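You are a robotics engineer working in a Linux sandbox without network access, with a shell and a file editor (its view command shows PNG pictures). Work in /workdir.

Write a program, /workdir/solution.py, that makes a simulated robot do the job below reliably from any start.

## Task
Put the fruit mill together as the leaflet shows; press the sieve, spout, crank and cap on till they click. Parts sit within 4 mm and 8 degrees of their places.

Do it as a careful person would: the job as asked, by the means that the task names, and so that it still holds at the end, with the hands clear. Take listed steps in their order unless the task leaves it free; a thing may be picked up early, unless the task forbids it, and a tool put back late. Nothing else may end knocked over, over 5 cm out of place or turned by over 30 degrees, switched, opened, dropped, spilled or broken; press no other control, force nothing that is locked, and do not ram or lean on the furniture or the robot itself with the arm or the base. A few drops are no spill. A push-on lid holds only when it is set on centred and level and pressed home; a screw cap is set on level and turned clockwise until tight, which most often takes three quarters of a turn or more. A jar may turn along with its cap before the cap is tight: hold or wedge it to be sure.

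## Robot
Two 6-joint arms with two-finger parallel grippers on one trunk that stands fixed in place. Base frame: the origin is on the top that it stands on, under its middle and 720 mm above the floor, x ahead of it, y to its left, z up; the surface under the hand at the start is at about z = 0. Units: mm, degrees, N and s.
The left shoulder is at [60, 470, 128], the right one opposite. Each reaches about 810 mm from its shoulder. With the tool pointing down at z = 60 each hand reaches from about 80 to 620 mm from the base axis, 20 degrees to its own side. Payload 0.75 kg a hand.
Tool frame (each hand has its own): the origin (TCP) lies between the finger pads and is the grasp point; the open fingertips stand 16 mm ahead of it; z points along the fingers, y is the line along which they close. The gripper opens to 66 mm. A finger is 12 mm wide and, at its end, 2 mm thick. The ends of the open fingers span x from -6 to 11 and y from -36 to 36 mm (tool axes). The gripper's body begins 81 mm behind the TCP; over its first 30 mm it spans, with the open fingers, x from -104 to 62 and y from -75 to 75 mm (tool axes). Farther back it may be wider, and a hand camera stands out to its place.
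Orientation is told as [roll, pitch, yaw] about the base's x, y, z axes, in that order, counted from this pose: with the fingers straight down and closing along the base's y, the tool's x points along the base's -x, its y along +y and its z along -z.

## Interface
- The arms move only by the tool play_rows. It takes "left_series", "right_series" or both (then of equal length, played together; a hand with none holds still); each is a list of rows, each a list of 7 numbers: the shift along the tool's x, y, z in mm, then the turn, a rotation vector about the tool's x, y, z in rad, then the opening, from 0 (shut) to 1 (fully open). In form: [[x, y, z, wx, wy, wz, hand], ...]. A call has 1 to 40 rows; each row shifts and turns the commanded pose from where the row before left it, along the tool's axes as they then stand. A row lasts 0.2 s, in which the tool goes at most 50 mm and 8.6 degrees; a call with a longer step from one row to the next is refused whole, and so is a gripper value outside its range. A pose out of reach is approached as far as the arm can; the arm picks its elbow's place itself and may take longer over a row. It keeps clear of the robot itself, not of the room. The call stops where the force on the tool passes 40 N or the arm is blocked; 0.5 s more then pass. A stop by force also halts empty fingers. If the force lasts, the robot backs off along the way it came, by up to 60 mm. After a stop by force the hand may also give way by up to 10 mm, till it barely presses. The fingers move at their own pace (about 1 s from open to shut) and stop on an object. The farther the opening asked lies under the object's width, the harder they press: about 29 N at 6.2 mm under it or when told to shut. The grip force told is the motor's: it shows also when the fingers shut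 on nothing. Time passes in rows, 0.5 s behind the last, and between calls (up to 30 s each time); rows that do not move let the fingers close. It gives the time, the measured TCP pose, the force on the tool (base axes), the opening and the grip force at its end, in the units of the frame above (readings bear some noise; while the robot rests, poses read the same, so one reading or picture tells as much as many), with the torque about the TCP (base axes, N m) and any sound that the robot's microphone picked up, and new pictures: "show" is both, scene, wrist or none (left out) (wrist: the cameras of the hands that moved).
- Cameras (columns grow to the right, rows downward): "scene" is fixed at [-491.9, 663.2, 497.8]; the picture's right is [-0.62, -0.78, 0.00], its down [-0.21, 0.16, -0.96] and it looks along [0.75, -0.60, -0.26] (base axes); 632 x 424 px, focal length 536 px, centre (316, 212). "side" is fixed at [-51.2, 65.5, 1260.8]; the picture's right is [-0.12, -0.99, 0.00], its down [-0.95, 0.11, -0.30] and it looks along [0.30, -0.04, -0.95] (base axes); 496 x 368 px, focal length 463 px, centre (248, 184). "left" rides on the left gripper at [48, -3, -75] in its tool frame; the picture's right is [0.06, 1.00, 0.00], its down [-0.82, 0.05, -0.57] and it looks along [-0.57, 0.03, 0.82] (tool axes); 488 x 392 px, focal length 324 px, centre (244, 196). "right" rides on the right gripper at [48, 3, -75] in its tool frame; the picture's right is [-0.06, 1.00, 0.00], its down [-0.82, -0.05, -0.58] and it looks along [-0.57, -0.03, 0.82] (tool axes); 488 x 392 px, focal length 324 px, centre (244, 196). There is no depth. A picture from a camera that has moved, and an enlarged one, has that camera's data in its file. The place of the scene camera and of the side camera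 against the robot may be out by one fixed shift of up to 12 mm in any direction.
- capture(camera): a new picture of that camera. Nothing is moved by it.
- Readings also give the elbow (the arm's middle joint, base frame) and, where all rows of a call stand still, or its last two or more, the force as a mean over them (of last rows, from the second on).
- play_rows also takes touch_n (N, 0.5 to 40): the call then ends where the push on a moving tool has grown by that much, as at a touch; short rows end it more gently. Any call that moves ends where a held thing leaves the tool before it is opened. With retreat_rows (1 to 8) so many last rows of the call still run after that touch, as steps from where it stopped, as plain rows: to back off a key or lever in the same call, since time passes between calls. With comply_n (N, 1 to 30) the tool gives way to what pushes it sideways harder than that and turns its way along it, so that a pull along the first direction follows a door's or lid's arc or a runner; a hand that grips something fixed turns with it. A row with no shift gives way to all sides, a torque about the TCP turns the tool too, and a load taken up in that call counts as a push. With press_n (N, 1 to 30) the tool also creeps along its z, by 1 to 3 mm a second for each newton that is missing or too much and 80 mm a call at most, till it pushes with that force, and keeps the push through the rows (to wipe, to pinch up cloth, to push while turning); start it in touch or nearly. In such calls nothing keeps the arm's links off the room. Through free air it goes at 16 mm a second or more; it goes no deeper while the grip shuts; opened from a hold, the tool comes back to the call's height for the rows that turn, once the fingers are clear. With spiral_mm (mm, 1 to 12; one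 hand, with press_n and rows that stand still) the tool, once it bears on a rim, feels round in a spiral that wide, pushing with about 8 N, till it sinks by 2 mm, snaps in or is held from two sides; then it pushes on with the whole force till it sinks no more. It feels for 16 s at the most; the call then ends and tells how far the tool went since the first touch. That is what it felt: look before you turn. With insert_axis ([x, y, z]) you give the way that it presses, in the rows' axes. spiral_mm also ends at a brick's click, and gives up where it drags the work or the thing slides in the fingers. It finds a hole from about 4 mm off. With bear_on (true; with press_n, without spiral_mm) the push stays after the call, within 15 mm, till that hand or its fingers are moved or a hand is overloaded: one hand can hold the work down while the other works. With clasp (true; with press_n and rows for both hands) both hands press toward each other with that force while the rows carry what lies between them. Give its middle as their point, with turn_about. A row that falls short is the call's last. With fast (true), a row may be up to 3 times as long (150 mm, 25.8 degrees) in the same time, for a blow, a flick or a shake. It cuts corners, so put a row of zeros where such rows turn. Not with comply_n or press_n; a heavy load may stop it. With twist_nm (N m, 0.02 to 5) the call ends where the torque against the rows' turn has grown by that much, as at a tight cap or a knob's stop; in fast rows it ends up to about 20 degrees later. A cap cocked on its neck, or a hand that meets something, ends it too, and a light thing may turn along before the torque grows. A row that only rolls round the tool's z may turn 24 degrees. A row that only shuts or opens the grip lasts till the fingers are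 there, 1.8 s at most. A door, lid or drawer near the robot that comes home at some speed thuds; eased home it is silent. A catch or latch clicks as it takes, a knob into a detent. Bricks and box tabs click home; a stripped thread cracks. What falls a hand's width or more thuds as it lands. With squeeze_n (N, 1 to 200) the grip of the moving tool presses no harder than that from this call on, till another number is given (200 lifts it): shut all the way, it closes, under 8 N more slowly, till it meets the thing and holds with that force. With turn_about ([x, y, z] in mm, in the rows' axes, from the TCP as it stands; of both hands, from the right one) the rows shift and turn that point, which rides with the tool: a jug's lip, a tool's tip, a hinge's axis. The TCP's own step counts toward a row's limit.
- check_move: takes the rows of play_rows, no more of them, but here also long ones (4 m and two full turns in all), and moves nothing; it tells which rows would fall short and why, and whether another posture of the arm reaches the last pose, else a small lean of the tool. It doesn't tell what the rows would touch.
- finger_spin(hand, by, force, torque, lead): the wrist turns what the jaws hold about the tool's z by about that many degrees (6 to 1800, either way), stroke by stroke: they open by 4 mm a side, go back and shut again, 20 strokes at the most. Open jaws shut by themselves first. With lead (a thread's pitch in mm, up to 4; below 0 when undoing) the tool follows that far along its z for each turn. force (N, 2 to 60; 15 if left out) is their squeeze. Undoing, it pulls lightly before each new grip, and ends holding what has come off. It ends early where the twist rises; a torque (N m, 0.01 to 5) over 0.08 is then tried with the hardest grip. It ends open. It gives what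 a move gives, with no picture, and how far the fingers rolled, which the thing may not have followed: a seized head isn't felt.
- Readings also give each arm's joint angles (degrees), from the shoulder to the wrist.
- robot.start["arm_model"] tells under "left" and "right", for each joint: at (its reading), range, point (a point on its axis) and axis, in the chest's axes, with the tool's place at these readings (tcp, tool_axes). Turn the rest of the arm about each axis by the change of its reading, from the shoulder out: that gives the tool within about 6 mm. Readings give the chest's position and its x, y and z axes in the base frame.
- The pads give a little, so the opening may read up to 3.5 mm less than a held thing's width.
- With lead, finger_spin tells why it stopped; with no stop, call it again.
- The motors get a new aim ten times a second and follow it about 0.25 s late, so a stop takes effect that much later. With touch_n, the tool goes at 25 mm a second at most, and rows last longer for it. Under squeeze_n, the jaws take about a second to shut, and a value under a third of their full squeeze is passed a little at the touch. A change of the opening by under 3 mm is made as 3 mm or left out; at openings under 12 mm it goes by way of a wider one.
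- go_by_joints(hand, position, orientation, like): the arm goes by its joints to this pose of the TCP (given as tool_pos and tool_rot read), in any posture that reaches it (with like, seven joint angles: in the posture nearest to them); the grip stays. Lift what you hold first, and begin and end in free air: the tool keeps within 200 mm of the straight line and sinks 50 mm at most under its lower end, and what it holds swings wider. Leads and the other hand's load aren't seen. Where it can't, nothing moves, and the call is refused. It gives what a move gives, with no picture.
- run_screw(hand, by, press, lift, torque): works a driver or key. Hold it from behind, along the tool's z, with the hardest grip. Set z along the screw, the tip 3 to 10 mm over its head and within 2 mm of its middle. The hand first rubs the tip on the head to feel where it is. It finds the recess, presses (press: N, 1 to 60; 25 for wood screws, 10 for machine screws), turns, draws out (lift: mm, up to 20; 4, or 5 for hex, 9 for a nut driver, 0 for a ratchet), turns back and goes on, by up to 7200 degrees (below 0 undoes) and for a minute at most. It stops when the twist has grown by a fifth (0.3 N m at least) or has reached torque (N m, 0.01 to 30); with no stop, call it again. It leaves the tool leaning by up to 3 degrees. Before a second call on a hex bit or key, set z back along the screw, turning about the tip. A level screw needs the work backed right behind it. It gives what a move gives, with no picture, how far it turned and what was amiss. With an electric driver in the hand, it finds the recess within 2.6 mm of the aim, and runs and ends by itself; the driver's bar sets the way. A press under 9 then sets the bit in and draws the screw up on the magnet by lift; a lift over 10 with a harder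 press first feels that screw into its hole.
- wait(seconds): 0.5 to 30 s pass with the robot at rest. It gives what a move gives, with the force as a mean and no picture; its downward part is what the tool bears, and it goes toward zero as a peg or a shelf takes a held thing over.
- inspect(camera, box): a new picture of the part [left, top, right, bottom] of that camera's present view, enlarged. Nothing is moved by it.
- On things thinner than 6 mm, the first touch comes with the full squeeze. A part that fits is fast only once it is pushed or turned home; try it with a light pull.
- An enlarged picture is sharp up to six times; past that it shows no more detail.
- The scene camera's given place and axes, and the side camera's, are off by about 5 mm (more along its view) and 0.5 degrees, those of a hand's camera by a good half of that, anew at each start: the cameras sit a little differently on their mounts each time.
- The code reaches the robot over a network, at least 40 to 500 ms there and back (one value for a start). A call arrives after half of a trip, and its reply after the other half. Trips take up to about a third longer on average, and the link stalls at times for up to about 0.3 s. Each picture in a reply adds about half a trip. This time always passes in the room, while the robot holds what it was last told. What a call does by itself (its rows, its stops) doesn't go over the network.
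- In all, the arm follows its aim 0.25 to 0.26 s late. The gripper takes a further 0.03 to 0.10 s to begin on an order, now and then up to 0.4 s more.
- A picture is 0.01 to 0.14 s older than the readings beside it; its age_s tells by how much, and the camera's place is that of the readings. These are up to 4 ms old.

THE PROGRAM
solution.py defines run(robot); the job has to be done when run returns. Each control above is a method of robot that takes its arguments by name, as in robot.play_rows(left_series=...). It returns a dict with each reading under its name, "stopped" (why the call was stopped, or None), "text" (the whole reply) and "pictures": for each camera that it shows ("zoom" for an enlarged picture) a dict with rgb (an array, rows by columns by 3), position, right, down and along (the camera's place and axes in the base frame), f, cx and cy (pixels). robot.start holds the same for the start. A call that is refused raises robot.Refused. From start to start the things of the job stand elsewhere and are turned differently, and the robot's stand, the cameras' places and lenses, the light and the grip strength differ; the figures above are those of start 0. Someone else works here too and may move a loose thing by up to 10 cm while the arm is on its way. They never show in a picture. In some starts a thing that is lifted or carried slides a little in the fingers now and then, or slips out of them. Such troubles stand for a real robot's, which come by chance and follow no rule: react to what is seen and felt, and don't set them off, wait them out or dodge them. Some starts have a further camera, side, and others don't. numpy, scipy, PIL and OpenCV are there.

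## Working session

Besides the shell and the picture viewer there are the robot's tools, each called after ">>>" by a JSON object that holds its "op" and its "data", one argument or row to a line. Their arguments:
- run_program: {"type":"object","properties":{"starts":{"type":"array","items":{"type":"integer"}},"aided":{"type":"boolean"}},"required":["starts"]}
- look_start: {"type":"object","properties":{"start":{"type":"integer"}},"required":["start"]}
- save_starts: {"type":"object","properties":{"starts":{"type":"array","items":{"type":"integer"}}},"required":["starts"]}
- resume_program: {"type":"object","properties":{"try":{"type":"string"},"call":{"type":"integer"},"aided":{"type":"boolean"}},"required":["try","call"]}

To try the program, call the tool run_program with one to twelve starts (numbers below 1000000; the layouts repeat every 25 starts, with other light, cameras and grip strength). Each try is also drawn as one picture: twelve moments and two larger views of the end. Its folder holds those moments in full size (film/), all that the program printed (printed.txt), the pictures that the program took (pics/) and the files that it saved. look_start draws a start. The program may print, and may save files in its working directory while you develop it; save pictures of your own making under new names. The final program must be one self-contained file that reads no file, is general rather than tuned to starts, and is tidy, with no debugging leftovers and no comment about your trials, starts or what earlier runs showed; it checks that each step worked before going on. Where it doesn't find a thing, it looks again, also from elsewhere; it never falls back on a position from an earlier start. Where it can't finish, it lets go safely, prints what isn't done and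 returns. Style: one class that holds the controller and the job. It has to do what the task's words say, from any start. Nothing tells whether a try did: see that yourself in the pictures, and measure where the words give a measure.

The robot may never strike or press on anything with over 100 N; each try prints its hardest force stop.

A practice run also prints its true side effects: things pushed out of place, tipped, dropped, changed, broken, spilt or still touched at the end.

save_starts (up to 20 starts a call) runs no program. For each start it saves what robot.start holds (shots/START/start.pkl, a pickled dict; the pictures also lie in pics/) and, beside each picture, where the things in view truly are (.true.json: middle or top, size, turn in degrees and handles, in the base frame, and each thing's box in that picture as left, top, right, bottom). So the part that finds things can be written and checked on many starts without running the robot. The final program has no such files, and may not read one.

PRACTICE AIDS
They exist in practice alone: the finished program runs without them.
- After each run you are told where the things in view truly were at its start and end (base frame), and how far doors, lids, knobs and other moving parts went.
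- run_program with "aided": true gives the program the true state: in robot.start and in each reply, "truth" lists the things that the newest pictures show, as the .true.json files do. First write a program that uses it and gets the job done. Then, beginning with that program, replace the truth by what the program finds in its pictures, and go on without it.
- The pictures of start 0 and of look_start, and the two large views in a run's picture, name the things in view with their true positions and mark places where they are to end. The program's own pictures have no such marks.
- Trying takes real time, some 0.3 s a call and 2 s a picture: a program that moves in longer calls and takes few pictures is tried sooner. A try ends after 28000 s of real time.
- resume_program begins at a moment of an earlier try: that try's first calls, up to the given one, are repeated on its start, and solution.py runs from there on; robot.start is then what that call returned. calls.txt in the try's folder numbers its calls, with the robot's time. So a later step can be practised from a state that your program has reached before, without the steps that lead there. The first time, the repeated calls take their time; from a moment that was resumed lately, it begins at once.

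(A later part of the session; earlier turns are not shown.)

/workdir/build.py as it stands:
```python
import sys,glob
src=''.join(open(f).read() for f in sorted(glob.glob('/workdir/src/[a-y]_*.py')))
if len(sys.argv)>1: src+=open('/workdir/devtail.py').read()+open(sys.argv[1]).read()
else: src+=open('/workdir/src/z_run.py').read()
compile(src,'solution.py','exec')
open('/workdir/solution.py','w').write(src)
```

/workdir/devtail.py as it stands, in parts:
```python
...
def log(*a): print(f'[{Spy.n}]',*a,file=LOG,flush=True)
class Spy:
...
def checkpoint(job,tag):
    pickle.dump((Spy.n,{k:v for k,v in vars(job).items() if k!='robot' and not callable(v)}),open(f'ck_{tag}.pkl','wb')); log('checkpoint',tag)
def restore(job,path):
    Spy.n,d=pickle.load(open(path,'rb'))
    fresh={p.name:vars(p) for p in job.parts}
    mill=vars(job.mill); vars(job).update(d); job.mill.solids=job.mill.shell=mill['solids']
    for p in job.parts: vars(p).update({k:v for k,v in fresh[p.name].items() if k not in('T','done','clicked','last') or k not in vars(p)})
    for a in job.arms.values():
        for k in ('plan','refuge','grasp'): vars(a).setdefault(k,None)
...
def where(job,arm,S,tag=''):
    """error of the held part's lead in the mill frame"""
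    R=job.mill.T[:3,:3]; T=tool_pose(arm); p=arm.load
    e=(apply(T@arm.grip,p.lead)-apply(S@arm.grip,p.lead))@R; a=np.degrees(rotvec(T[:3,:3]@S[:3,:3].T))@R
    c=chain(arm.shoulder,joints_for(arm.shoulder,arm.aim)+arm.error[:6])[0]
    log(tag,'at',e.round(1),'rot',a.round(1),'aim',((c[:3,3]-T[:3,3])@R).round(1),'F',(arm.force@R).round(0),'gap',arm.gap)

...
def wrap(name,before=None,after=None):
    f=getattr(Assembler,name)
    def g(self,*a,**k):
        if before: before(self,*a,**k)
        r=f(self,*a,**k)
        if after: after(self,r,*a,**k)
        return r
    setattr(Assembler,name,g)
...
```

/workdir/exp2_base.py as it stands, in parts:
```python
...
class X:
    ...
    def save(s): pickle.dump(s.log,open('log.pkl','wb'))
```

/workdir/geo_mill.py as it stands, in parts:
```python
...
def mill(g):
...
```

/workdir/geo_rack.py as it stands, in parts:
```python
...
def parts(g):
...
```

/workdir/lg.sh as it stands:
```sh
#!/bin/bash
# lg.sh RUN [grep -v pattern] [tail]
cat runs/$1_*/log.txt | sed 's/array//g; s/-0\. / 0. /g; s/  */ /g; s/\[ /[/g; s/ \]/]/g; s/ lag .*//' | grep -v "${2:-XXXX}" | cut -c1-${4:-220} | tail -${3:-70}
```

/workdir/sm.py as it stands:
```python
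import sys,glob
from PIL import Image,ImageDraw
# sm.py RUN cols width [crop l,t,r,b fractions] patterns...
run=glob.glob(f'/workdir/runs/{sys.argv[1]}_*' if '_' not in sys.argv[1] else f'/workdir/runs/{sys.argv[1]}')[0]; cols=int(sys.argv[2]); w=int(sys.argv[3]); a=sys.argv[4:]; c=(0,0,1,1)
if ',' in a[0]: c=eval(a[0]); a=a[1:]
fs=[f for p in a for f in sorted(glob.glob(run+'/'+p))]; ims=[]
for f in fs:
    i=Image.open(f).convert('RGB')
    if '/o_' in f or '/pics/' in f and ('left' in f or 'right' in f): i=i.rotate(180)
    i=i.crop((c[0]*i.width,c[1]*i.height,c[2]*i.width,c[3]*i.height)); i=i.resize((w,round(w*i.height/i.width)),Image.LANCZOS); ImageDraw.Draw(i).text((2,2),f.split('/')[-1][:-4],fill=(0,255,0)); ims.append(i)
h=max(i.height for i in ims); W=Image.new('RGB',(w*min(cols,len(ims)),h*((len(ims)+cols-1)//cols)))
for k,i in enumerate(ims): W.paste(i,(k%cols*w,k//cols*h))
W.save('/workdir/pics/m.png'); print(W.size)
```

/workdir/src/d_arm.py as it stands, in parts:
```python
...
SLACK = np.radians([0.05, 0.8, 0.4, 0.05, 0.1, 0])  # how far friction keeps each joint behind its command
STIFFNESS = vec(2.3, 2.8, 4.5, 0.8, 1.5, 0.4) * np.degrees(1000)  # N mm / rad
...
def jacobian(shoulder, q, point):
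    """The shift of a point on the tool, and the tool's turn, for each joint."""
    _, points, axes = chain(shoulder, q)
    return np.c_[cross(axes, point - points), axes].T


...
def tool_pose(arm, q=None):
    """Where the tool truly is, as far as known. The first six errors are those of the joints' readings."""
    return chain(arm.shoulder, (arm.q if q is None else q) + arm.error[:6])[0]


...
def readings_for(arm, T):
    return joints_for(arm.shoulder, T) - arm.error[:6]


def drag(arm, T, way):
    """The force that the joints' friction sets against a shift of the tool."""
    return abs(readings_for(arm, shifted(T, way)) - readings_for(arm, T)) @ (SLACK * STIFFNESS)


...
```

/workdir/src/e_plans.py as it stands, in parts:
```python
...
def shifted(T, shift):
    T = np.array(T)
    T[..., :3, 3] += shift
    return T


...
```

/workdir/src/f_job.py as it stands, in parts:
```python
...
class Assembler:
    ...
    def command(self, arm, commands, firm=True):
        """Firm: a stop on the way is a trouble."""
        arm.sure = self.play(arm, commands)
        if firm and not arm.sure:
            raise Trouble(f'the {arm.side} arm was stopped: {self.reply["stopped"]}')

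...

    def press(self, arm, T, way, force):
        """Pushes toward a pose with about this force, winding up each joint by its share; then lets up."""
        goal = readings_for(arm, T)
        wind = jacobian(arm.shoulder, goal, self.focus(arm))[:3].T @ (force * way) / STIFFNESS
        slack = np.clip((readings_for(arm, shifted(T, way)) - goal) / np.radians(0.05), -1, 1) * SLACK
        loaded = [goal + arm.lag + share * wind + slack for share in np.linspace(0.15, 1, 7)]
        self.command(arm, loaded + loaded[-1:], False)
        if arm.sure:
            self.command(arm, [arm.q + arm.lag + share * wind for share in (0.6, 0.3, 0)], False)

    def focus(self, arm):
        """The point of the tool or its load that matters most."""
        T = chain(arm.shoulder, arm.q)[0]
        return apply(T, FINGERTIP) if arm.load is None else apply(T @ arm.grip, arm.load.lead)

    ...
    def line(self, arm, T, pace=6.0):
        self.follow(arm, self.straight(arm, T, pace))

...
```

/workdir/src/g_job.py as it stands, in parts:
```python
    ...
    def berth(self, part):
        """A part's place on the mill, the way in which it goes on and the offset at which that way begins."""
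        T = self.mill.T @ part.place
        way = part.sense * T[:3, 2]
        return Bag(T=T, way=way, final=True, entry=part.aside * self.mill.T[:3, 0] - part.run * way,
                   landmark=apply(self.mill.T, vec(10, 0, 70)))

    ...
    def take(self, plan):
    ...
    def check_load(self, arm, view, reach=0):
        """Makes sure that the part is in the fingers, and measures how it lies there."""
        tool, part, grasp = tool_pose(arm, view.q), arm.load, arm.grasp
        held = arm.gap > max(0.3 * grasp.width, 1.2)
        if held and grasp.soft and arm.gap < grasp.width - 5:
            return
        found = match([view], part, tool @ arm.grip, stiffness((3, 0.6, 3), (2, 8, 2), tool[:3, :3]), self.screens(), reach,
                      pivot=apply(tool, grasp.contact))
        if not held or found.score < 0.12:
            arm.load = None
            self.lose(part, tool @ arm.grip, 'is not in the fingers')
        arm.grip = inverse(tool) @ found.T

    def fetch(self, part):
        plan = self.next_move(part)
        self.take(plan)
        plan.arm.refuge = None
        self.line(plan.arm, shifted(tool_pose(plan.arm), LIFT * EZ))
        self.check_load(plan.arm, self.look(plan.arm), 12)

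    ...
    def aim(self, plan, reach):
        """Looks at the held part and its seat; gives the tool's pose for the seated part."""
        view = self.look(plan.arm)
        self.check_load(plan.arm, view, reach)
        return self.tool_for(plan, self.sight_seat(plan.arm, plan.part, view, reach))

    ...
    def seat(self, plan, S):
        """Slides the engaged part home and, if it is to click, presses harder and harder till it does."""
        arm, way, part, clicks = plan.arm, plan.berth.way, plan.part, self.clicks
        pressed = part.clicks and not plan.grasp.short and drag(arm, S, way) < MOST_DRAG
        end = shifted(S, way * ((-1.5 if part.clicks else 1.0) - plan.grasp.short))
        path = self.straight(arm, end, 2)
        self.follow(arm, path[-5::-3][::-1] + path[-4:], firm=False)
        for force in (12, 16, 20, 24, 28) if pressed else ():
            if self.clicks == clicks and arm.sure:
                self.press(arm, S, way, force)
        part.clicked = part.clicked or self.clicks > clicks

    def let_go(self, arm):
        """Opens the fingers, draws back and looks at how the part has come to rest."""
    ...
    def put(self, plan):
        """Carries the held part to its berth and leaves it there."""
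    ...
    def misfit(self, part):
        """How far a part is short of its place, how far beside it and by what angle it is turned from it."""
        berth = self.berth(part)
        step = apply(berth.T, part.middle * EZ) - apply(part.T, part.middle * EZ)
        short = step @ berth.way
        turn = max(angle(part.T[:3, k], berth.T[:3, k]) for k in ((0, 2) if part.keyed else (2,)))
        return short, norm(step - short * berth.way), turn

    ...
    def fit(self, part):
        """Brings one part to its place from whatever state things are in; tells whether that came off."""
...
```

>>> {"op": "resume_program", "data": {
  "try": "030_start4",
  "call": 379
}}

```text
start 4: the program ran to its end; ended at 1287 s after 248 calls; force stops 0; side effects: none; picture: runs/032_start4/film.png
truly, at the start (base frame, mm): pulp bowl middle [256.0, -447.0, 24.0], turned 40.0 degrees; peel cup middle [472.0, -374.0, 26.0], turned -40.0 degrees; auger middle [228.0, 12.0, 40.0], turned -100.0 degrees; mill seal middle [404.0, 73.0, 40.0], turned -17.0 degrees; brass collar middle [385.0, 19.0, 40.0], turned -129.0 degrees; hopper middle [206.0, -304.0, 37.0], turned -111.0 degrees; pusher middle [490.0, -277.0, 49.0], turned 127.0 degrees; cone sieve middle [312.0, 56.0, 40.0], turned 84.0 degrees; peel spout middle [304.0, -45.0, 40.0], turned 84.0 degrees; crank middle [431.0, -59.0, 41.0], turned -4.0 degrees; crank cap middle [465.0, 23.0, 40.0], turned 89.0 degrees; leaflet middle [634.0, 502.0, 133.0], turned -90.0 degrees; press handle middle [415.0, 312.0, 17.0], turned -90.0 degrees; hopper holder middle [425.0, -505.0, 11.0], turned -90.0 degrees; drain disc middle [330.0, 322.0, 13.0], turned -90.0 degrees; washer middle [245.0, 332.0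, 19.0], turned -90.0 degrees
truly, at the end (base frame, mm): pulp bowl middle [356.0, -266.0, 32.0], turned 93.0 degrees; peel cup middle [357.0, -343.0, 34.0], turned -50.0 degrees; auger middle [355.0, -207.0, 104.0], turned -90.0 degrees; mill seal middle [355.0, -217.0, 104.0], turned -94.0 degrees; brass collar middle [355.0, -144.0, 104.0], turned -179.0 degrees; hopper middle [356.0, -187.0, 168.0], turned -64.0 degrees; pusher middle [357.0, -187.0, 186.0], turned 67.0 degrees; cone sieve middle [356.0, -276.0, 100.0], turned 81.0 degrees; peel spout middle [356.0, -326.0, 100.0], turned 52.0 degrees; crank middle [354.0, -107.0, 72.0], turned -41.0 degrees; crank cap middle [355.0, -114.0, 105.0], turned -174.0 degrees; leaflet middle [634.0, -210.0, 133.0], turned -90.0 degrees; drying rack middle [356.0, 1.0, 17.0], turned -94.0 degrees; washer middle [245.0, 332.0, 19.0], turned -90.0 degrees; drain disc middle [330.0, 322.0, 13.0], turned -90.0 degrees; spindle middle [335.0, 207.0, 65.0], turned -90.0 degrees
[475] the hopper is not in the fingers
[495] the hopper is not in the fingers
[512] the hopper is not in the fingers
[530] the hopper is not in the fingers
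[548] the hopper is not in the fingers
[569] the hopper is not in the fingers
calls 627 real 249
```

```bash
cd /workdir && ./lg.sh 032 'approach\|grip' 400 170 | head -75
```

```text
[379] SITS crank False [5.3 0.8 0.] False
[379] crank: right cost 6.2 g2.5 w22 d5.0 pick z[0. -0.2 -1.] x[0. 1. -0.2] put z[0. -0.2 -1.] x[0. 1. -0.2]
[383] match crank 0.2 155 [1.5 8.6 -0.8] [-4.4 -2.1 0.1]
[388] match crank 0.38 180 [-1.3 -5. -3.4] [-5.1 2.1 -0.3]
[394] match crank 0.42 153 [-0.1 -0.2 0.9] [0.2 -0.4 0.]
[395] match crank 0.42 153 [0. 0. 0.] [0. 0. 0.]
[395] match mill 0.37 411 [1.2 -0.4 -0.3] [0.2 0.1 -0.1]
[395] match auger 0.0 0 [0. 0. 0.] [0. 0. 0.]
[397] REPLY None heard: snap, pop
[398] press 12 [-25.73 6.19 -1.4]
[398] after at [-0.1 -1. 0.2] rot [0.1 0.1 0.4] aim [-0.7 -4.2 8.2] F [-3. 2. -0.] gap 20.4
[398] seated at [-0.1 -1. 0.2] rot [0.1 0.1 0.4] aim [-0.7 -4.2 8.2] F [-3. 2. -0.] gap 20.4
[402] match mill 0.46 664 [1.4 0.2 -0.4] [0. 0. -0.2]
[402] match crank 0.38 143 [1.4 0.3 -0.5] [-0.4 -0.1 -0.2]
[402] match crank 0.25 163 [0.2 0.5 -0.2] [-0.2 2.1 -0.5]
[402] match crank 0.25 163 [-0.2 0.5 -0.4] [-0.2 2.8 -0.6]
[402] match crank 0.23 171 [0.8 0.6 -0.2] [-0.1 1.1 -0.4]
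[402] match crank 0.23 172 [0.2 0.6 -0.4] [-0.1 2.3 -0.7]
[402] match crank 0.21 184 [0.7 0.5 0.] [-0.1 1.6 -0.4]
[402] match crank 0.22 185 [0.7 0.5 -0.5] [-0.2 1.7 -0.6]
[402] match crank 0.18 175 [0.9 0.3 -0.1] [0.3 2.4 -0.3]
[402] match crank 0.2 188 [1.2 0.5 -0.4] [-0.1 1.1 -0.7]
[402] match crank 0.39 142 [0.1 0. -0.1] [0. 0. -0.3]
[402] SITS crank True [-0.1 0.3 0.6] True
[402] checkpoint crank
[402] cap: left cost 16.8 g1.8 w21.2 d1.5 pick z[0.1 -0.5 -0.9] x[0.2 0.9 -0.5] put z[0.1 -0.5 -0.9] x[0.1 0.9 -0.5]
[406] match rack 0.46 171 [0.2 3.1 1.4] [-0.2 0. 0.2]
[406] match cap 0.41 108 [-0.2 -0.8 0.8] [0.7 -0.1 0.2]
[410] match rack 0.44 163 [-0.1 -0.1 -0.2] [0. 0. -0.]
[410] match cap 0.45 108 [-0.1 0.8 0.7] [1.1 -0.1 0.1]
[417] match cap 0.44 90 [0. 2.1 0.2] [-2.5 0.2 -0.9]
[419] match cap 0.49 90 [0. 0.1 0.1] [-0.1 0. -0.2]
[421] match cap 0.42 91 [-0.1 0.3 0.2] [-0.1 0. 0.1]
[421] match mill 0.42 456 [1.6 2.9 1.] [-0.6 0. 0.1]
[421] match auger 0.33 43 [-0.2 0. 0.2] [0. 0. 0.]
[424] match cap 0.4 92 [0. 0. -0.] [0.1 0. -0.2]
[424] match mill 0.38 450 [1.4 1.3 0.8] [0.2 0. 0.1]
[424] match auger 0.0 0 [0. 0. 0.] [0. 0. 0.]
[430] match cap 0.45 93 [0. 0.1 0.2] [-0.2 0. 0.1]
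[430] match mill 0.37 465 [1.3 2.7 1.] [-0.3 0. 0.1]
[430] match auger 0.0 0 [0. 0. 0.] [0. 0. 0.]
[430] to go 4.3
[430] engaged 12.2 at [-4.2 0. 0.1] rot [0.1 -0.3 0.] aim [2.8 -0.6 6.4] F [-15. -8. -2.] gap 20.9
[431] seated at [-2.4 0.7 0.9] rot [0. -0.2 -0.1] aim [4. -1.6 5.8] F [-16. -7. -3.] gap 20.9
[435] match mill 0.45 700 [0.7 1.9 0.7] [-0.1 0. 0.1]
[435] match cap 0.5 105 [-1.2 0. -0.7] [0.3 -0.8 0.7]
[435] SITS cap False [3.2 0.6 0.6] False
[435] cap: right cost 6.0 g2.5 w21.2 d5.0 pick z[0. -0.2 -1.] x[0. 1. -0.2] put z[0. -0.2 -1.] x[0. 1. -0.2]
[439] match cap 0.42 98 [1.5 -0.4 -0.2] [-0.2 3.2 -0.9]
[444] match cap 0.48 99 [0.1 0. 0.1] [0. 0.6 0.]
[454] match cap 0.41 87 [0.1 1.2 2.2] [-1.3 0. -0.1]
[455] match cap 0.42 88 [0. 0.2 0.2] [0. 0. 0.]
[455] match mill 0.43 277 [1.2 0.7 0.8] [-0.2 0. -0.1]
[455] match auger 0.0 0 [0. 0. 0.] [0. 0. 0.]
[457] REPLY None heard: snap, pop
[458] REPLY None heard: snap
[458] press 12 [-33.34 9.66 1.2]
[458] after at [-0.7 -1. 2.1] rot [0.1 0.6 0.5] aim [-0.1 -3.3 11.7] F [-2. 0. -0.] gap 20.7
[458] seated at [-0.7 -1. 2.1] rot [0.1 0.6 0.5] aim [-0.1 -3.3 11.7] F [-2. 0. -0.] gap 20.7
[462] match mill 0.46 670 [1. 0.1 -0.5] [0. 0. -0.1]
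[462] match cap 0.5 98 [0.6 0.5 -0.5] [-0.6 4.4 -0.4]
[462] SITS cap True [1.8 3.1 0.] True
[462] checkpoint cap
[462] hopper: right cost 0.8 g0.0 w3.6 d7.5 pick z[0. 0. -1.] x[0. 1. -0.] put z[0. 0. -1.] x[0.3 0.9 0.]
[465] match hopper 0.53 273 [0.6 1.1 -1.9] [0.4 0. 0.]
[468] match hopper 0.46 214 [0.3 0.4 0.4] [0. -0.2 0.]
[475] match hopper 0.42 123 [0.1 0.6 0.5] [-0.1 0.4 -0.2]
[475] TROUBLE the hopper is not in the fingers
[477] FIND AGAIN hopper [208.67 -307.05 36.62]
[484] match hopper 0.5 1347 [1.7 -0.7 -1.4] [0.5 -0.2 1.]
[484] FOUND hopper [208. -307. 36.] [0. -0.01 1.]
[484] hopper: right cost 0.8 g0.0 w3.6 d7.5 pick z[0. 0. -1.] x[0.3 0.9 0.] put z[0. 0. -1.] x[0.3 0.9 0.]
[488] match hopper 0.53 266 [0.5 0. 0.8] [-0.3 0.3 0.]
[490] match hopper 0.43 206 [0.2 0.2 0.5] [-0.2 -0.2 0.]
[495] match hopper 0.4 135 [-0.6 -1.7 0.9] [0.3 0. 0.6]
```

View /workdir/runs/032_start4/film.png

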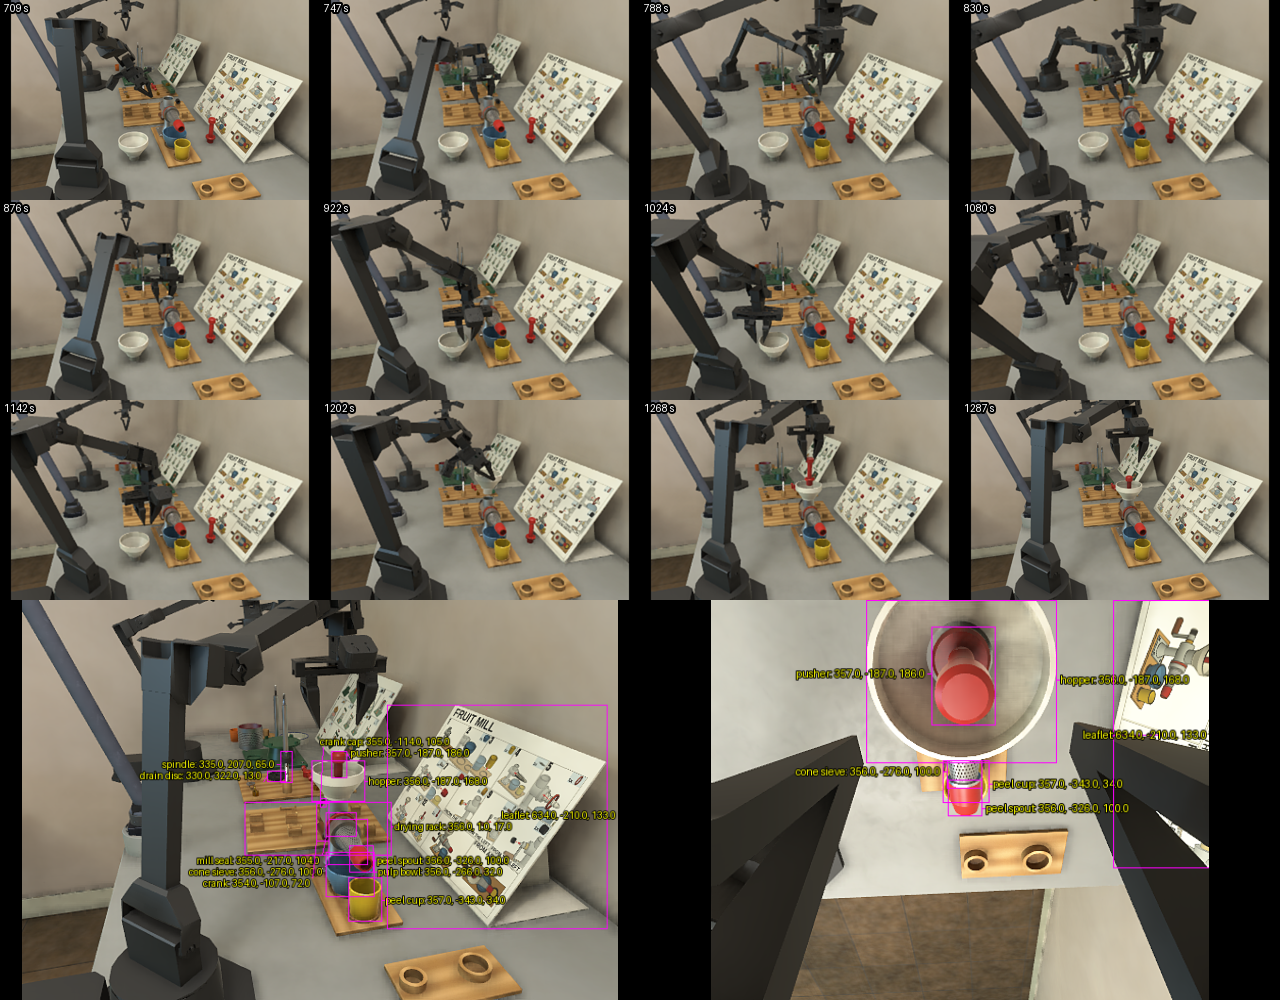

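```bash
cd /workdir && python3 sm.py 032 3 440 'o_0383_crank*' 'o_0395_mill*' 'o_0402_mill*' 'o_0435_mill*' 'o_0455_mill*' 'o_0462_mill*'; ./lg.sh 032 'approach\|match' 400 170 | sed -n '/hopper:/,$p' | grep -v 'FIND\|FOUND' | cut -c1-120 | awk 'NR<6 || NR>30'
```

```text
(1320, 706)
[462] hopper: right cost 0.8 g0.0 w3.6 d7.5 pick z[0. 0. -1.] x[0. 1. -0.] put z[0. 0. -1.] x[0.3 0.9 0.]
[463] grip 21.6 -> 22.0 0.1
[474] grip 0 -> 1.0 30.2
[475] TROUBLE the hopper is not in the fingers
[476] grip 15.6 -> 16.0 0.1
[557] hopper: right cost 0.8 g0.0 w3.6 d7.5 pick z[0. 0. -1.] x[-0.2 1. 0.] put z[0. 0. -1.] x[0.3 0.9 0.]
[558] grip 21.6 -> 21.1 0.1
[566] grip 0 -> 1.3 30.0
[569] TROUBLE the hopper is not in the fingers
[570] grip 15.6 -> 15.2 0.1
[571] grip 66.0 -> 65.7 0.0
[577] hopper: right cost 10.5 g5.0 w3.6 d7.5 pick z[-0.3 -0.3 -0.9] x[0.9 0. -0.3] put z[0.6 0. -0.8] x[0.8 0. 0.6]
[578] grip 21.6 -> 21.4 0.1
[584] grip 0 -> 2.0 30.1
[595] to go 14.9
[595] engaged 20.4 at [0. -0.2 14.8] rot [0.2 -0.1 0.5] aim [0.8 -5.8 -4.2] F [0. -2. 2.] gap 1.9
[596] seated at [-1. -1.7 0.1] rot [-0.1 0. 0.5] aim [2.1 -3.5 -4.1] F [-1. -1. 4.] gap 1.9
[597] grip 10.6 -> 10.9 0.1
[599] grip 66.0 -> 66.0 0.1
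[600] SITS hopper True [-1.2 1.1 0.5] False
[600] checkpoint hopper
[600] pusher: right cost 0.7 g0.0 w24.6 d6.0 pick z[0. 0. -1.] x[-0.9 0.5 0.] put z[0. 0. -1.] x[0. 1. 0.]
[601] grip 42.6 -> 43.0 0.0
[609] grip 0 -> 24.1 30.8
[622] to go 56.0
[622] engaged 63 at [0.1 0.2 56.] rot [0.1 0. 0.2] aim [4.8 -10.3 11.] F [-9. 10. 7.] gap 24.0
[623] seated at [-0.5 -1. -0.2] rot [0.2 0.1 0.3] aim [4. -6.7 9.4] F [-8. 8. 6.] gap 24.1
[624] grip 31.6 -> 32.1 0.1
[626] grip 66.0 -> 66.0 0.0
[627] SITS pusher True [2.8 2.6 0.6] False
[627] checkpoint pusher
```

View /workdir/pics/m.png

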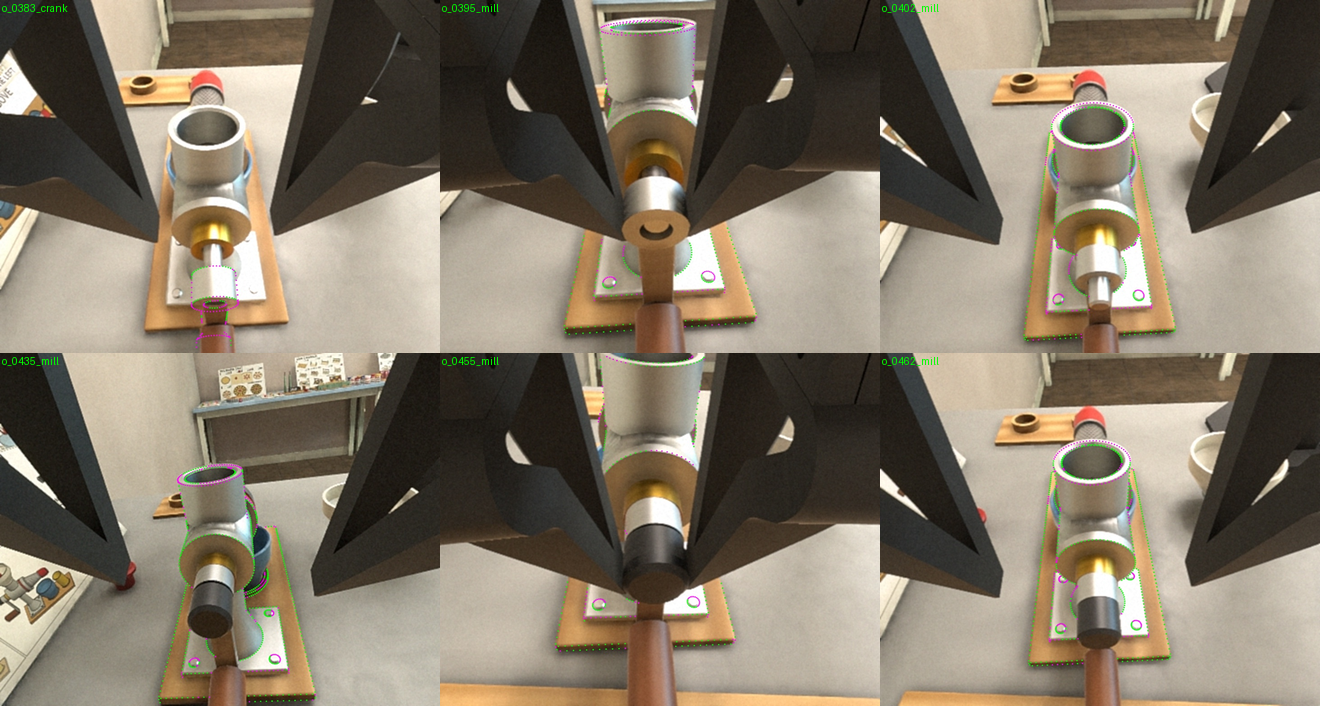

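```bash
cd /workdir && cat > x12.py <<'E'
def tr(job,tag):
    job.robot.capture(camera='scene'); t=Spy.truth
    log(tag,' '.join(f"{n[-5:]} {t[n]['centre'][1]:.0f}/{t[n]['centre'][2]:.0f}" for n in ('auger','cone sieve','peel spout','mill seal','brass collar','crank') if n in t))
def main(job):
    restore(job,'/workdir/runs/030_start4/ck_crank1.pkl')
    for p in job.parts[:7]: p.T=job.berth(p).T
    crank=job.parts[7]; crank.T=shifted(job.berth(crank).T,-8*job.berth(crank).way)
    tr(job,'start')
    plan=job.plan(crank,crank.holds,lift=0); arm,way=plan.arm,plan.berth.way
    job.take(plan); S=job.aim(plan,0); tr(job,'held'); where(job,arm,S); checkpoint(job,'held')
    job.line(arm,shifted(S,-way*3),2); tr(job,'at-3'); where(job,arm,S)
    job.line(arm,shifted(S,-way*1.5),2); tr(job,'at-1.5'); where(job,arm,S)
    for F in (0,2,4,6,8,10,12,14,17,20):
        job.press(arm,S,way,F); tr(job,'')
E
python3 build.py x12.py
```

```text
(no output)
```

>>> {"op": "resume_program", "data": {
  "try": "030_start4",
  "call": 379,
  "aided": true
}}

```text
start 4: the program ran to its end; ended at 785 s after 50 calls; force stops 0; side effects: mill collar is still touched; mill crank is still touched; picture: runs/033_start4/film.png
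truly, at the start (base frame, mm): pulp bowl middle [256.0, -447.0, 24.0], turned 40.0 degrees; peel cup middle [472.0, -374.0, 26.0], turned -40.0 degrees; auger middle [228.0, 12.0, 40.0], turned -100.0 degrees; mill seal middle [404.0, 73.0, 40.0], turned -17.0 degrees; brass collar middle [385.0, 19.0, 40.0], turned -129.0 degrees; hopper middle [206.0, -304.0, 37.0], turned -111.0 degrees; pusher middle [490.0, -277.0, 49.0], turned 127.0 degrees; cone sieve middle [312.0, 56.0, 40.0], turned 84.0 degrees; peel spout middle [304.0, -45.0, 40.0], turned 84.0 degrees; crank middle [431.0, -59.0, 41.0], turned -4.0 degrees; crank cap middle [465.0, 23.0, 40.0], turned 89.0 degrees; leaflet middle [634.0, 502.0, 133.0], turned -90.0 degrees; press handle middle [415.0, 312.0, 17.0], turned -90.0 degrees; hopper holder middle [425.0, -505.0, 11.0], turned -90.0 degrees; drain disc middle [330.0, 322.0, 13.0], turned -90.0 degrees; washer middle [245.0, 332.0, 19.0], turned -90.0 degrees
truly, at the end (base frame, mm): pulp bowl middle [356.0, -266.0, 32.0], turned 93.0 degrees; peel cup middle [357.0, -343.0, 34.0], turned -50.0 degrees; auger middle [355.0, -206.0, 105.0], turned -42.0 degrees; mill seal middle [355.0, -217.0, 104.0], turned -95.0 degrees; brass collar middle [354.0, -144.0, 105.0], turned -180.0 degrees; hopper middle [206.0, -304.0, 37.0], turned -111.0 degrees; pusher middle [490.0, -277.0, 49.0], turned 127.0 degrees; cone sieve middle [355.0, -268.0, 103.0], turned 90.0 degrees; peel spout middle [355.0, -318.0, 102.0], turned 67.0 degrees; crank middle [354.0, -107.0, 73.0], turned -30.0 degrees; crank cap middle [465.0, 22.0, 40.0], turned -94.0 degrees; drying rack middle [356.0, 1.0, 17.0], turned -94.0 degrees; leaflet middle [634.0, -210.0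, 133.0], turned -90.0 degrees; spindle middle [335.0, 207.0, 65.0], turned -90.0 degrees; washer middle [245.0, 332.0, 19.0], turned -90.0 degrees; drain disc middle [330.0, 322.0, 13.0], turned -90.0 degrees
calls 429 real 57
```

```bash
cd /workdir && ./lg.sh 033 'approach\|grip' 400 150
```

```text
[380] start auger -206/104 sieve -264/105 spout -314/105 seal -217/104 ollar -144/104 crank -98/68
[380] crank: right cost 6.2 g2.5 w22 d5.0 pick z[0. -0.2 -1.] x[0. 1. -0.2] put z[0. -0.2 -1.] x[0. 1. -0.2]
[395] held auger -206/104 sieve -264/105 spout -314/105 seal -217/104 ollar -144/104 crank -98/69
[395] at [-14.7 1.2 0.9] rot [0.1 -8.9 0.] aim [-0.6 -5.8 12.8] F [-9. 6. 2.] gap 20.4
[395] checkpoint held
[397] at-3 auger -206/104 sieve -264/105 spout -314/105 seal -217/104 ollar -144/103 crank -103/72
[397] at [-4.2 -0.5 -0.4] rot [0.1 -0.1 0.2] aim [1.5 -4.4 12.8] F [-10. 7. 3.] gap 20.4
[399] at-1.5 auger -206/104 sieve -264/105 spout -314/105 seal -217/104 ollar -144/104 crank -105/72
[399] at [-2.7 -0.7 -0.6] rot [0.1 0. 0.2] aim [1.5 -4.2 12.9] F [-12. 8. 2.] gap 20.4
[401] press 0 [-13.43 7.94 2.1]
[401] after at [-2.7 -1. -0.5] rot [0. 0.4 0.4] aim [-0.8 -4.2 8.] F [0. -1. -0.] gap 20.4
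[402] auger -206/104 sieve -264/105 spout -314/105 seal -217/104 ollar -144/104 crank -104/72
[404] press 2 [-15.33 7.64 -0.6]
[404] after at [-2.9 -1.5 0.2] rot [-0.1 0.5 0.5] aim [-0.7 -4. 7.9] F [4. -3. -0.] gap 20.4
[405] auger -206/104 sieve -264/105 spout -314/105 seal -217/104 ollar -144/104 crank -104/72
[407] press 4 [-18.23 6.72 0.5]
[407] after at [-2.7 -1.8 1.] rot [-0.4 0.7 0.7] aim [-0.7 -3.9 7.6] F [5. -6. -1.] gap 20.4
[408] auger -206/105 sieve -264/105 spout -314/105 seal -217/104 ollar -144/104 crank -104/74
[410] press 6 [-20.23 6.42 0.]
[410] after at [-2.8 -1.6 0.] rot [-0.2 0.9 0.7] aim [-0.5 -3.9 8.] F [-2. 0. 0.] gap 20.4
[411] auger -206/104 sieve -264/105 spout -314/105 seal -217/104 ollar -144/104 crank -104/73
[412] REPLY None heard: snap
[413] press 8 [-18.72 3.72 0.2]
[413] after at [-1.4 -1.7 0.6] rot [-0.3 0.7 0.4] aim [-0.9 -4.1 8.] F [2. -3. -1.] gap 20.4
[414] auger -206/104 sieve -264/105 spout -314/105 seal -217/104 ollar -144/104 crank -106/73
[416] press 10 [-24.22 5.1 0.2]
[416] after at [-1.4 -1.7 0.4] rot [-0.2 0.7 0.4] aim [-0.8 -4. 8.1] F [1. -2. 0.] gap 20.4
[417] auger -206/104 sieve -264/105 spout -314/105 seal -217/104 ollar -144/104 crank -106/73
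[418] REPLY None heard: pop
[419] press 12 [-22.72 4.21 -0.5]
[419] after at [-0.5 -1.4 0.8] rot [-0.1 0.5 0.6] aim [-0.8 -4. 7.9] F [0. 0. 1.] gap 20.4
[420] auger -207/105 sieve -268/103 spout -318/103 seal -217/104 ollar -144/104 crank -107/73
[422] press 14 [-24.31 2.8 -0.1]
[422] after at [-0.5 -1.5 0.9] rot [-0.3 0.7 0.5] aim [-0.8 -4. 8.1] F [2. -4. -0.] gap 20.4
[423] auger -207/104 sieve -268/103 spout -318/102 seal -217/104 ollar -144/104 crank -107/73
[425] press 17 [-27.71 3.49 0.5]
[425] after at [0.9 -1.2 1.5] rot [-0.2 0.3 0.5] aim [-0.9 -4. 8.1] F [0. -1. 0.] gap 20.4
[426] auger -207/105 sieve -268/103 spout -318/102 seal -217/104 ollar -144/105 crank -107/73
[428] press 20 [-34.43 6.06 0.2]
[428] after at [1. -1.4 1.4] rot [-0.4 0.5 0.4] aim [-0.8 -4. 8.1] F [-4. 0. -0.] gap 20.4
[429] auger -207/105 sieve -268/103 spout -318/103 seal -217/104 ollar -144/105 crank -107/73
```

```bash
cd /workdir && python3 - <<'E'
s=open('/workdir/src/f_job.py').read()
a=s.index('    def press('); b=s.index('    def focus')
s=s[:a]+'''    def press(self, arm, T, way, forces):
        """Pushes toward a pose with each of the forces in turn, till something snaps; then lets up.

        Each joint is wound up by its share. The dip before each step makes the motors take up so small a change."""
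        clicks = self.clicks
        for force in forces:
            goal = readings_for(arm, shifted(T, way * ((tool_pose(arm)[:3, 3] - T[:3, 3]) @ way)))
            wind = jacobian(arm.shoulder, goal, self.focus(arm))[:3].T @ way / STIFFNESS
            slack = np.clip((readings_for(arm, shifted(T, way)) - readings_for(arm, T)) / np.radians(0.05), -1, 1) * SLACK
            self.command(arm, [goal + arm.lag + slack + f * wind for f in (force - 6, force, force)], False)
            if self.clicks > clicks or not arm.sure:
                break
        if arm.sure:
            self.command(arm, [arm.q + arm.lag + force * wind / 2, arm.q + arm.lag], False)

'''+s[b:]
open('/workdir/src/f_job.py','w').write(s)
s=open('/workdir/src/g_job.py').read()
s=s.replace('''        for force in (12, 16, 20, 24, 28) if pressed else ():
            if self.clicks == clicks and arm.sure:
                self.press(arm, S, way, force)
''','''        if pressed and self.clicks == clicks and arm.sure:
            self.press(arm, S, way, np.arange(4, 28))
''').replace("(-1.5 if part.clicks else 1.0)","(-2.0 if part.clicks else 1.0)")
s=s.replace("held = arm.gap > max(0.3 * grasp.width, 1.2)","held = arm.gap > 0.3 * grasp.width - 1.5")
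open('/workdir/src/g_job.py','w').write(s)
s=open('/workdir/devtail.py').read()
import re
s=re.sub(r"wrap\('press'.*\n","""def _pre(j,*a): j.n0=len(Spy.rec)
wrap('press',_pre,lambda j,r,arm,S,way,F: (log('press',' '.join('%.0f%s'%(-np.dot(x[3][arm.side+'_ft_force'],way),'!'*('snap' in x[3]['text'])+'POP'*('pop' in x[3]['text'])) for x in Spy.rec[j.n0-1:]),'side',Spy.rec[-2][3][arm.side+'_ft_force']@j.mill.T[:3,1:3],'drag',round(drag(arm,S,way))),where(j,arm,S,'after')))
""",s)
open('/workdir/devtail.py','w').write(s)
E
cat > x12.py <<'E'
def main(job):
    restore(job,'/workdir/runs/033_start4/ck_held.pkl')
    arm=job.arms['right']; plan=arm.plan; plan.part=arm.load=job.parts[7]
    job.seat(plan,job.aim(plan,0)); job.let_go(arm); job.fit(job.parts[7])
    cap=job.parts[8]; job.fetch(cap); job.put(job.arms['left'].plan); log(job.misfit(cap))
    plan=job.plan(cap,cap.holds,lift=0); job.take(plan); S=job.aim(plan,0); checkpoint(job,'capheld'); job.seat(plan,S); checkpoint(job,'capped')
    job.press(arm,S,plan.berth.way,np.arange(4,22))
E
python3 build.py x12.py
```

```text
(no output)
```

>>> {"op": "resume_program", "data": {
  "try": "033_start4",
  "call": 395
}}

```text
start 4: the program ran to its end; ended at 919 s after 90 calls; force stops 0; side effects: mill collar is still touched; mill crank is still touched; picture: runs/034_start4/film.png
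truly, at the start (base frame, mm): pulp bowl middle [256.0, -447.0, 24.0], turned 40.0 degrees; peel cup middle [472.0, -374.0, 26.0], turned -40.0 degrees; auger middle [228.0, 12.0, 40.0], turned -100.0 degrees; mill seal middle [404.0, 73.0, 40.0], turned -17.0 degrees; brass collar middle [385.0, 19.0, 40.0], turned -129.0 degrees; hopper middle [206.0, -304.0, 37.0], turned -111.0 degrees; pusher middle [490.0, -277.0, 49.0], turned 127.0 degrees; cone sieve middle [312.0, 56.0, 40.0], turned 84.0 degrees; peel spout middle [304.0, -45.0, 40.0], turned 84.0 degrees; crank middle [431.0, -59.0, 41.0], turned -4.0 degrees; crank cap middle [465.0, 23.0, 40.0], turned 89.0 degrees; leaflet middle [634.0, 502.0, 133.0], turned -90.0 degrees; press handle middle [415.0, 312.0, 17.0], turned -90.0 degrees; hopper holder middle [425.0, -505.0, 11.0], turned -90.0 degrees; drain disc middle [330.0, 322.0, 13.0], turned -90.0 degrees; washer middle [245.0, 332.0, 19.0], turned -90.0 degrees
truly, at the end (base frame, mm): pulp bowl middle [356.0, -266.0, 32.0], turned 93.0 degrees; peel cup middle [357.0, -343.0, 34.0], turned -50.0 degrees; auger middle [355.0, -206.0, 104.0], turned -122.0 degrees; mill seal middle [355.0, -217.0, 104.0], turned -95.0 degrees; brass collar middle [354.0, -144.0, 104.0], turned -179.0 degrees; hopper middle [206.0, -304.0, 37.0], turned -111.0 degrees; pusher middle [490.0, -277.0, 49.0], turned 127.0 degrees; cone sieve middle [355.0, -270.0, 101.0], turned 90.0 degrees; peel spout middle [356.0, -320.0, 99.0], turned 84.0 degrees; crank middle [354.0, -106.0, 73.0], turned -84.0 degrees; crank cap middle [299.0, -113.0, 11.0], turned -53.0 degrees; drying rack middle [355.0, 1.0, 17.0], turned -94.0 degrees; leaflet middle [634.0,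 -210.0, 133.0], turned -90.0 degrees; spindle middle [335.0, 207.0, 65.0], turned -90.0 degrees; washer middle [245.0, 332.0, 19.0], turned -90.0 degrees; drain disc middle [330.0, 322.0, 13.0], turned -90.0 degrees
calls 485 real 100
```

```bash
cd /workdir && ./lg.sh 034 'approach\|grip' 400 190
```

```text
[405] REPLY None heard: snap
[406] press 12 14 14 15 15 10 17 24 18! 1 side [2.52 -1.1] drag 15
[406] after at [-1.5 -1. 1.2] rot [0. -0.1 0.1] aim [-0.8 -4.1 7.9] F [-1. 0. -0.] gap 20.4
[406] seated at [-1.5 -1. 1.2] rot [0. -0.1 0.1] aim [-0.8 -4.1 7.9] F [-1. 0. -0.] gap 20.4
[410] SITS crank True [1.2 0.2 0.7] True
[410] checkpoint crank
[410] cap: left cost 16.8 g1.8 w21.2 d1.5 pick z[0.1 -0.5 -0.9] x[0.2 0.9 -0.5] put z[0.1 -0.5 -0.9] x[0.1 0.9 -0.5]
[435] to go 7.1
[435] engaged 12.2 at [-7. 0. 0.1] rot [0. -0.3 -0.1] aim [3.9 -1.5 7.1] F [-14. -8. -2.] gap 21.0
[436] seated at [-4.5 0.4 0.3] rot [0. 0.1 -0.1] aim [5. -2.2 7.1] F [-18. -9. -1.] gap 21.0
[440] (np.float64(2.181506682088672), 0.7116372985473477, 0.8366957059971166)
[440] cap: right cost 6.0 g2.5 w21.2 d5.0 pick z[0. -0.2 -1.] x[0. 1. -0.2] put z[0. -0.2 -1.] x[0. 1. -0.2]
[458] checkpoint capheld
[459] REPLY None heard: pop
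[465] REPLY None heard: snap
[466] press -11POP 12 12 10 18 22 20! -0 side [5.72 0.9] drag 16
[466] after at [14.5 -1.4 0.1] rot [0.1 -0.3 0.2] aim [-1.3 -5.1 6.4] F [0. 0. -1.] gap 20.4
[466] seated at [14.5 -1.4 0.1] rot [0.1 -0.3 0.2] aim [-1.3 -5.1 6.4] F [0. 0. -1.] gap 20.4
[466] checkpoint capped
[477] REPLY None heard: pop
[485] press -0 16 16 11 11 20 13 13 18 23 24 19POP 28 29 34 37 31 33 35 -2 side [3.35 -4.4] drag 16
[485] after at [18.5 -2. 0.9] rot [0.5 -0.2 0.2] aim [-0.7 -4.7 6.6] F [2. -1. -3.] gap 20.5
```

```bash
cd /workdir && ls runs/034_start4/pics | grep png | tr '\n' ' '; python3 - <<'E'
import glob
from PIL import Image,ImageDraw
fs=sorted(glob.glob('/workdir/runs/034_start4/pics/*.png'))[-8:]
W=Image.new('RGB',(330*4,265*2))
for k,f in enumerate(fs):
    i=Image.open(f).convert('RGB').rotate(180).resize((330,265)); ImageDraw.Draw(i).text((2,2),f.split('/')[-1],fill=(0,255,0)); W.paste(i,(k%4*330,k//4*265))
W.save('/workdir/pics/m.png')
E
./lg.sh 034 XXX 400 190 | sed -n '/engaged/,/capheld/p'
```

```text
451_scene.png 452_right.png 466_right.png 470_left.png 474_left.png 480_left.png 482_left.png 484_left.png 487_left.png 493_left.png 498_left.png 502_right.png 505_right.png 516_right.png 517_right.png [435] engaged 12.2 at [-7. 0. 0.1] rot [0. -0.3 -0.1] aim [3.9 -1.5 7.1] F [-14. -8. -2.] gap 21.0
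[436] seated at [-4.5 0.4 0.3] rot [0. 0.1 -0.1] aim [5. -2.2 7.1] F [-18. -9. -1.] gap 21.0
[437] grip 28.2 -> 28.0 0.1
[439] grip 66.0 -> 66.0 0.0
[440] (np.float64(2.181506682088672), 0.7116372985473477, 0.8366957059971166)
[440] cap: right cost 6.0 g2.5 w21.2 d5.0 pick z[0. -0.2 -1.] x[0. 1. -0.2] put z[0. -0.2 -1.] x[0. 1. -0.2]
[441] grip 39.2 -> 39.0 0.1
[446] approach 1.3/-6.0 0.4/-0.6
[455] approach 0.4/2.5 0.5/1.8 0.7/0.7 1.0/-2.5 1.0/2.8 0.8/-0.4 0.5/-0.8 0.9/0.9
[456] grip 0 -> 20.5 29.6
[458] checkpoint capheld
```

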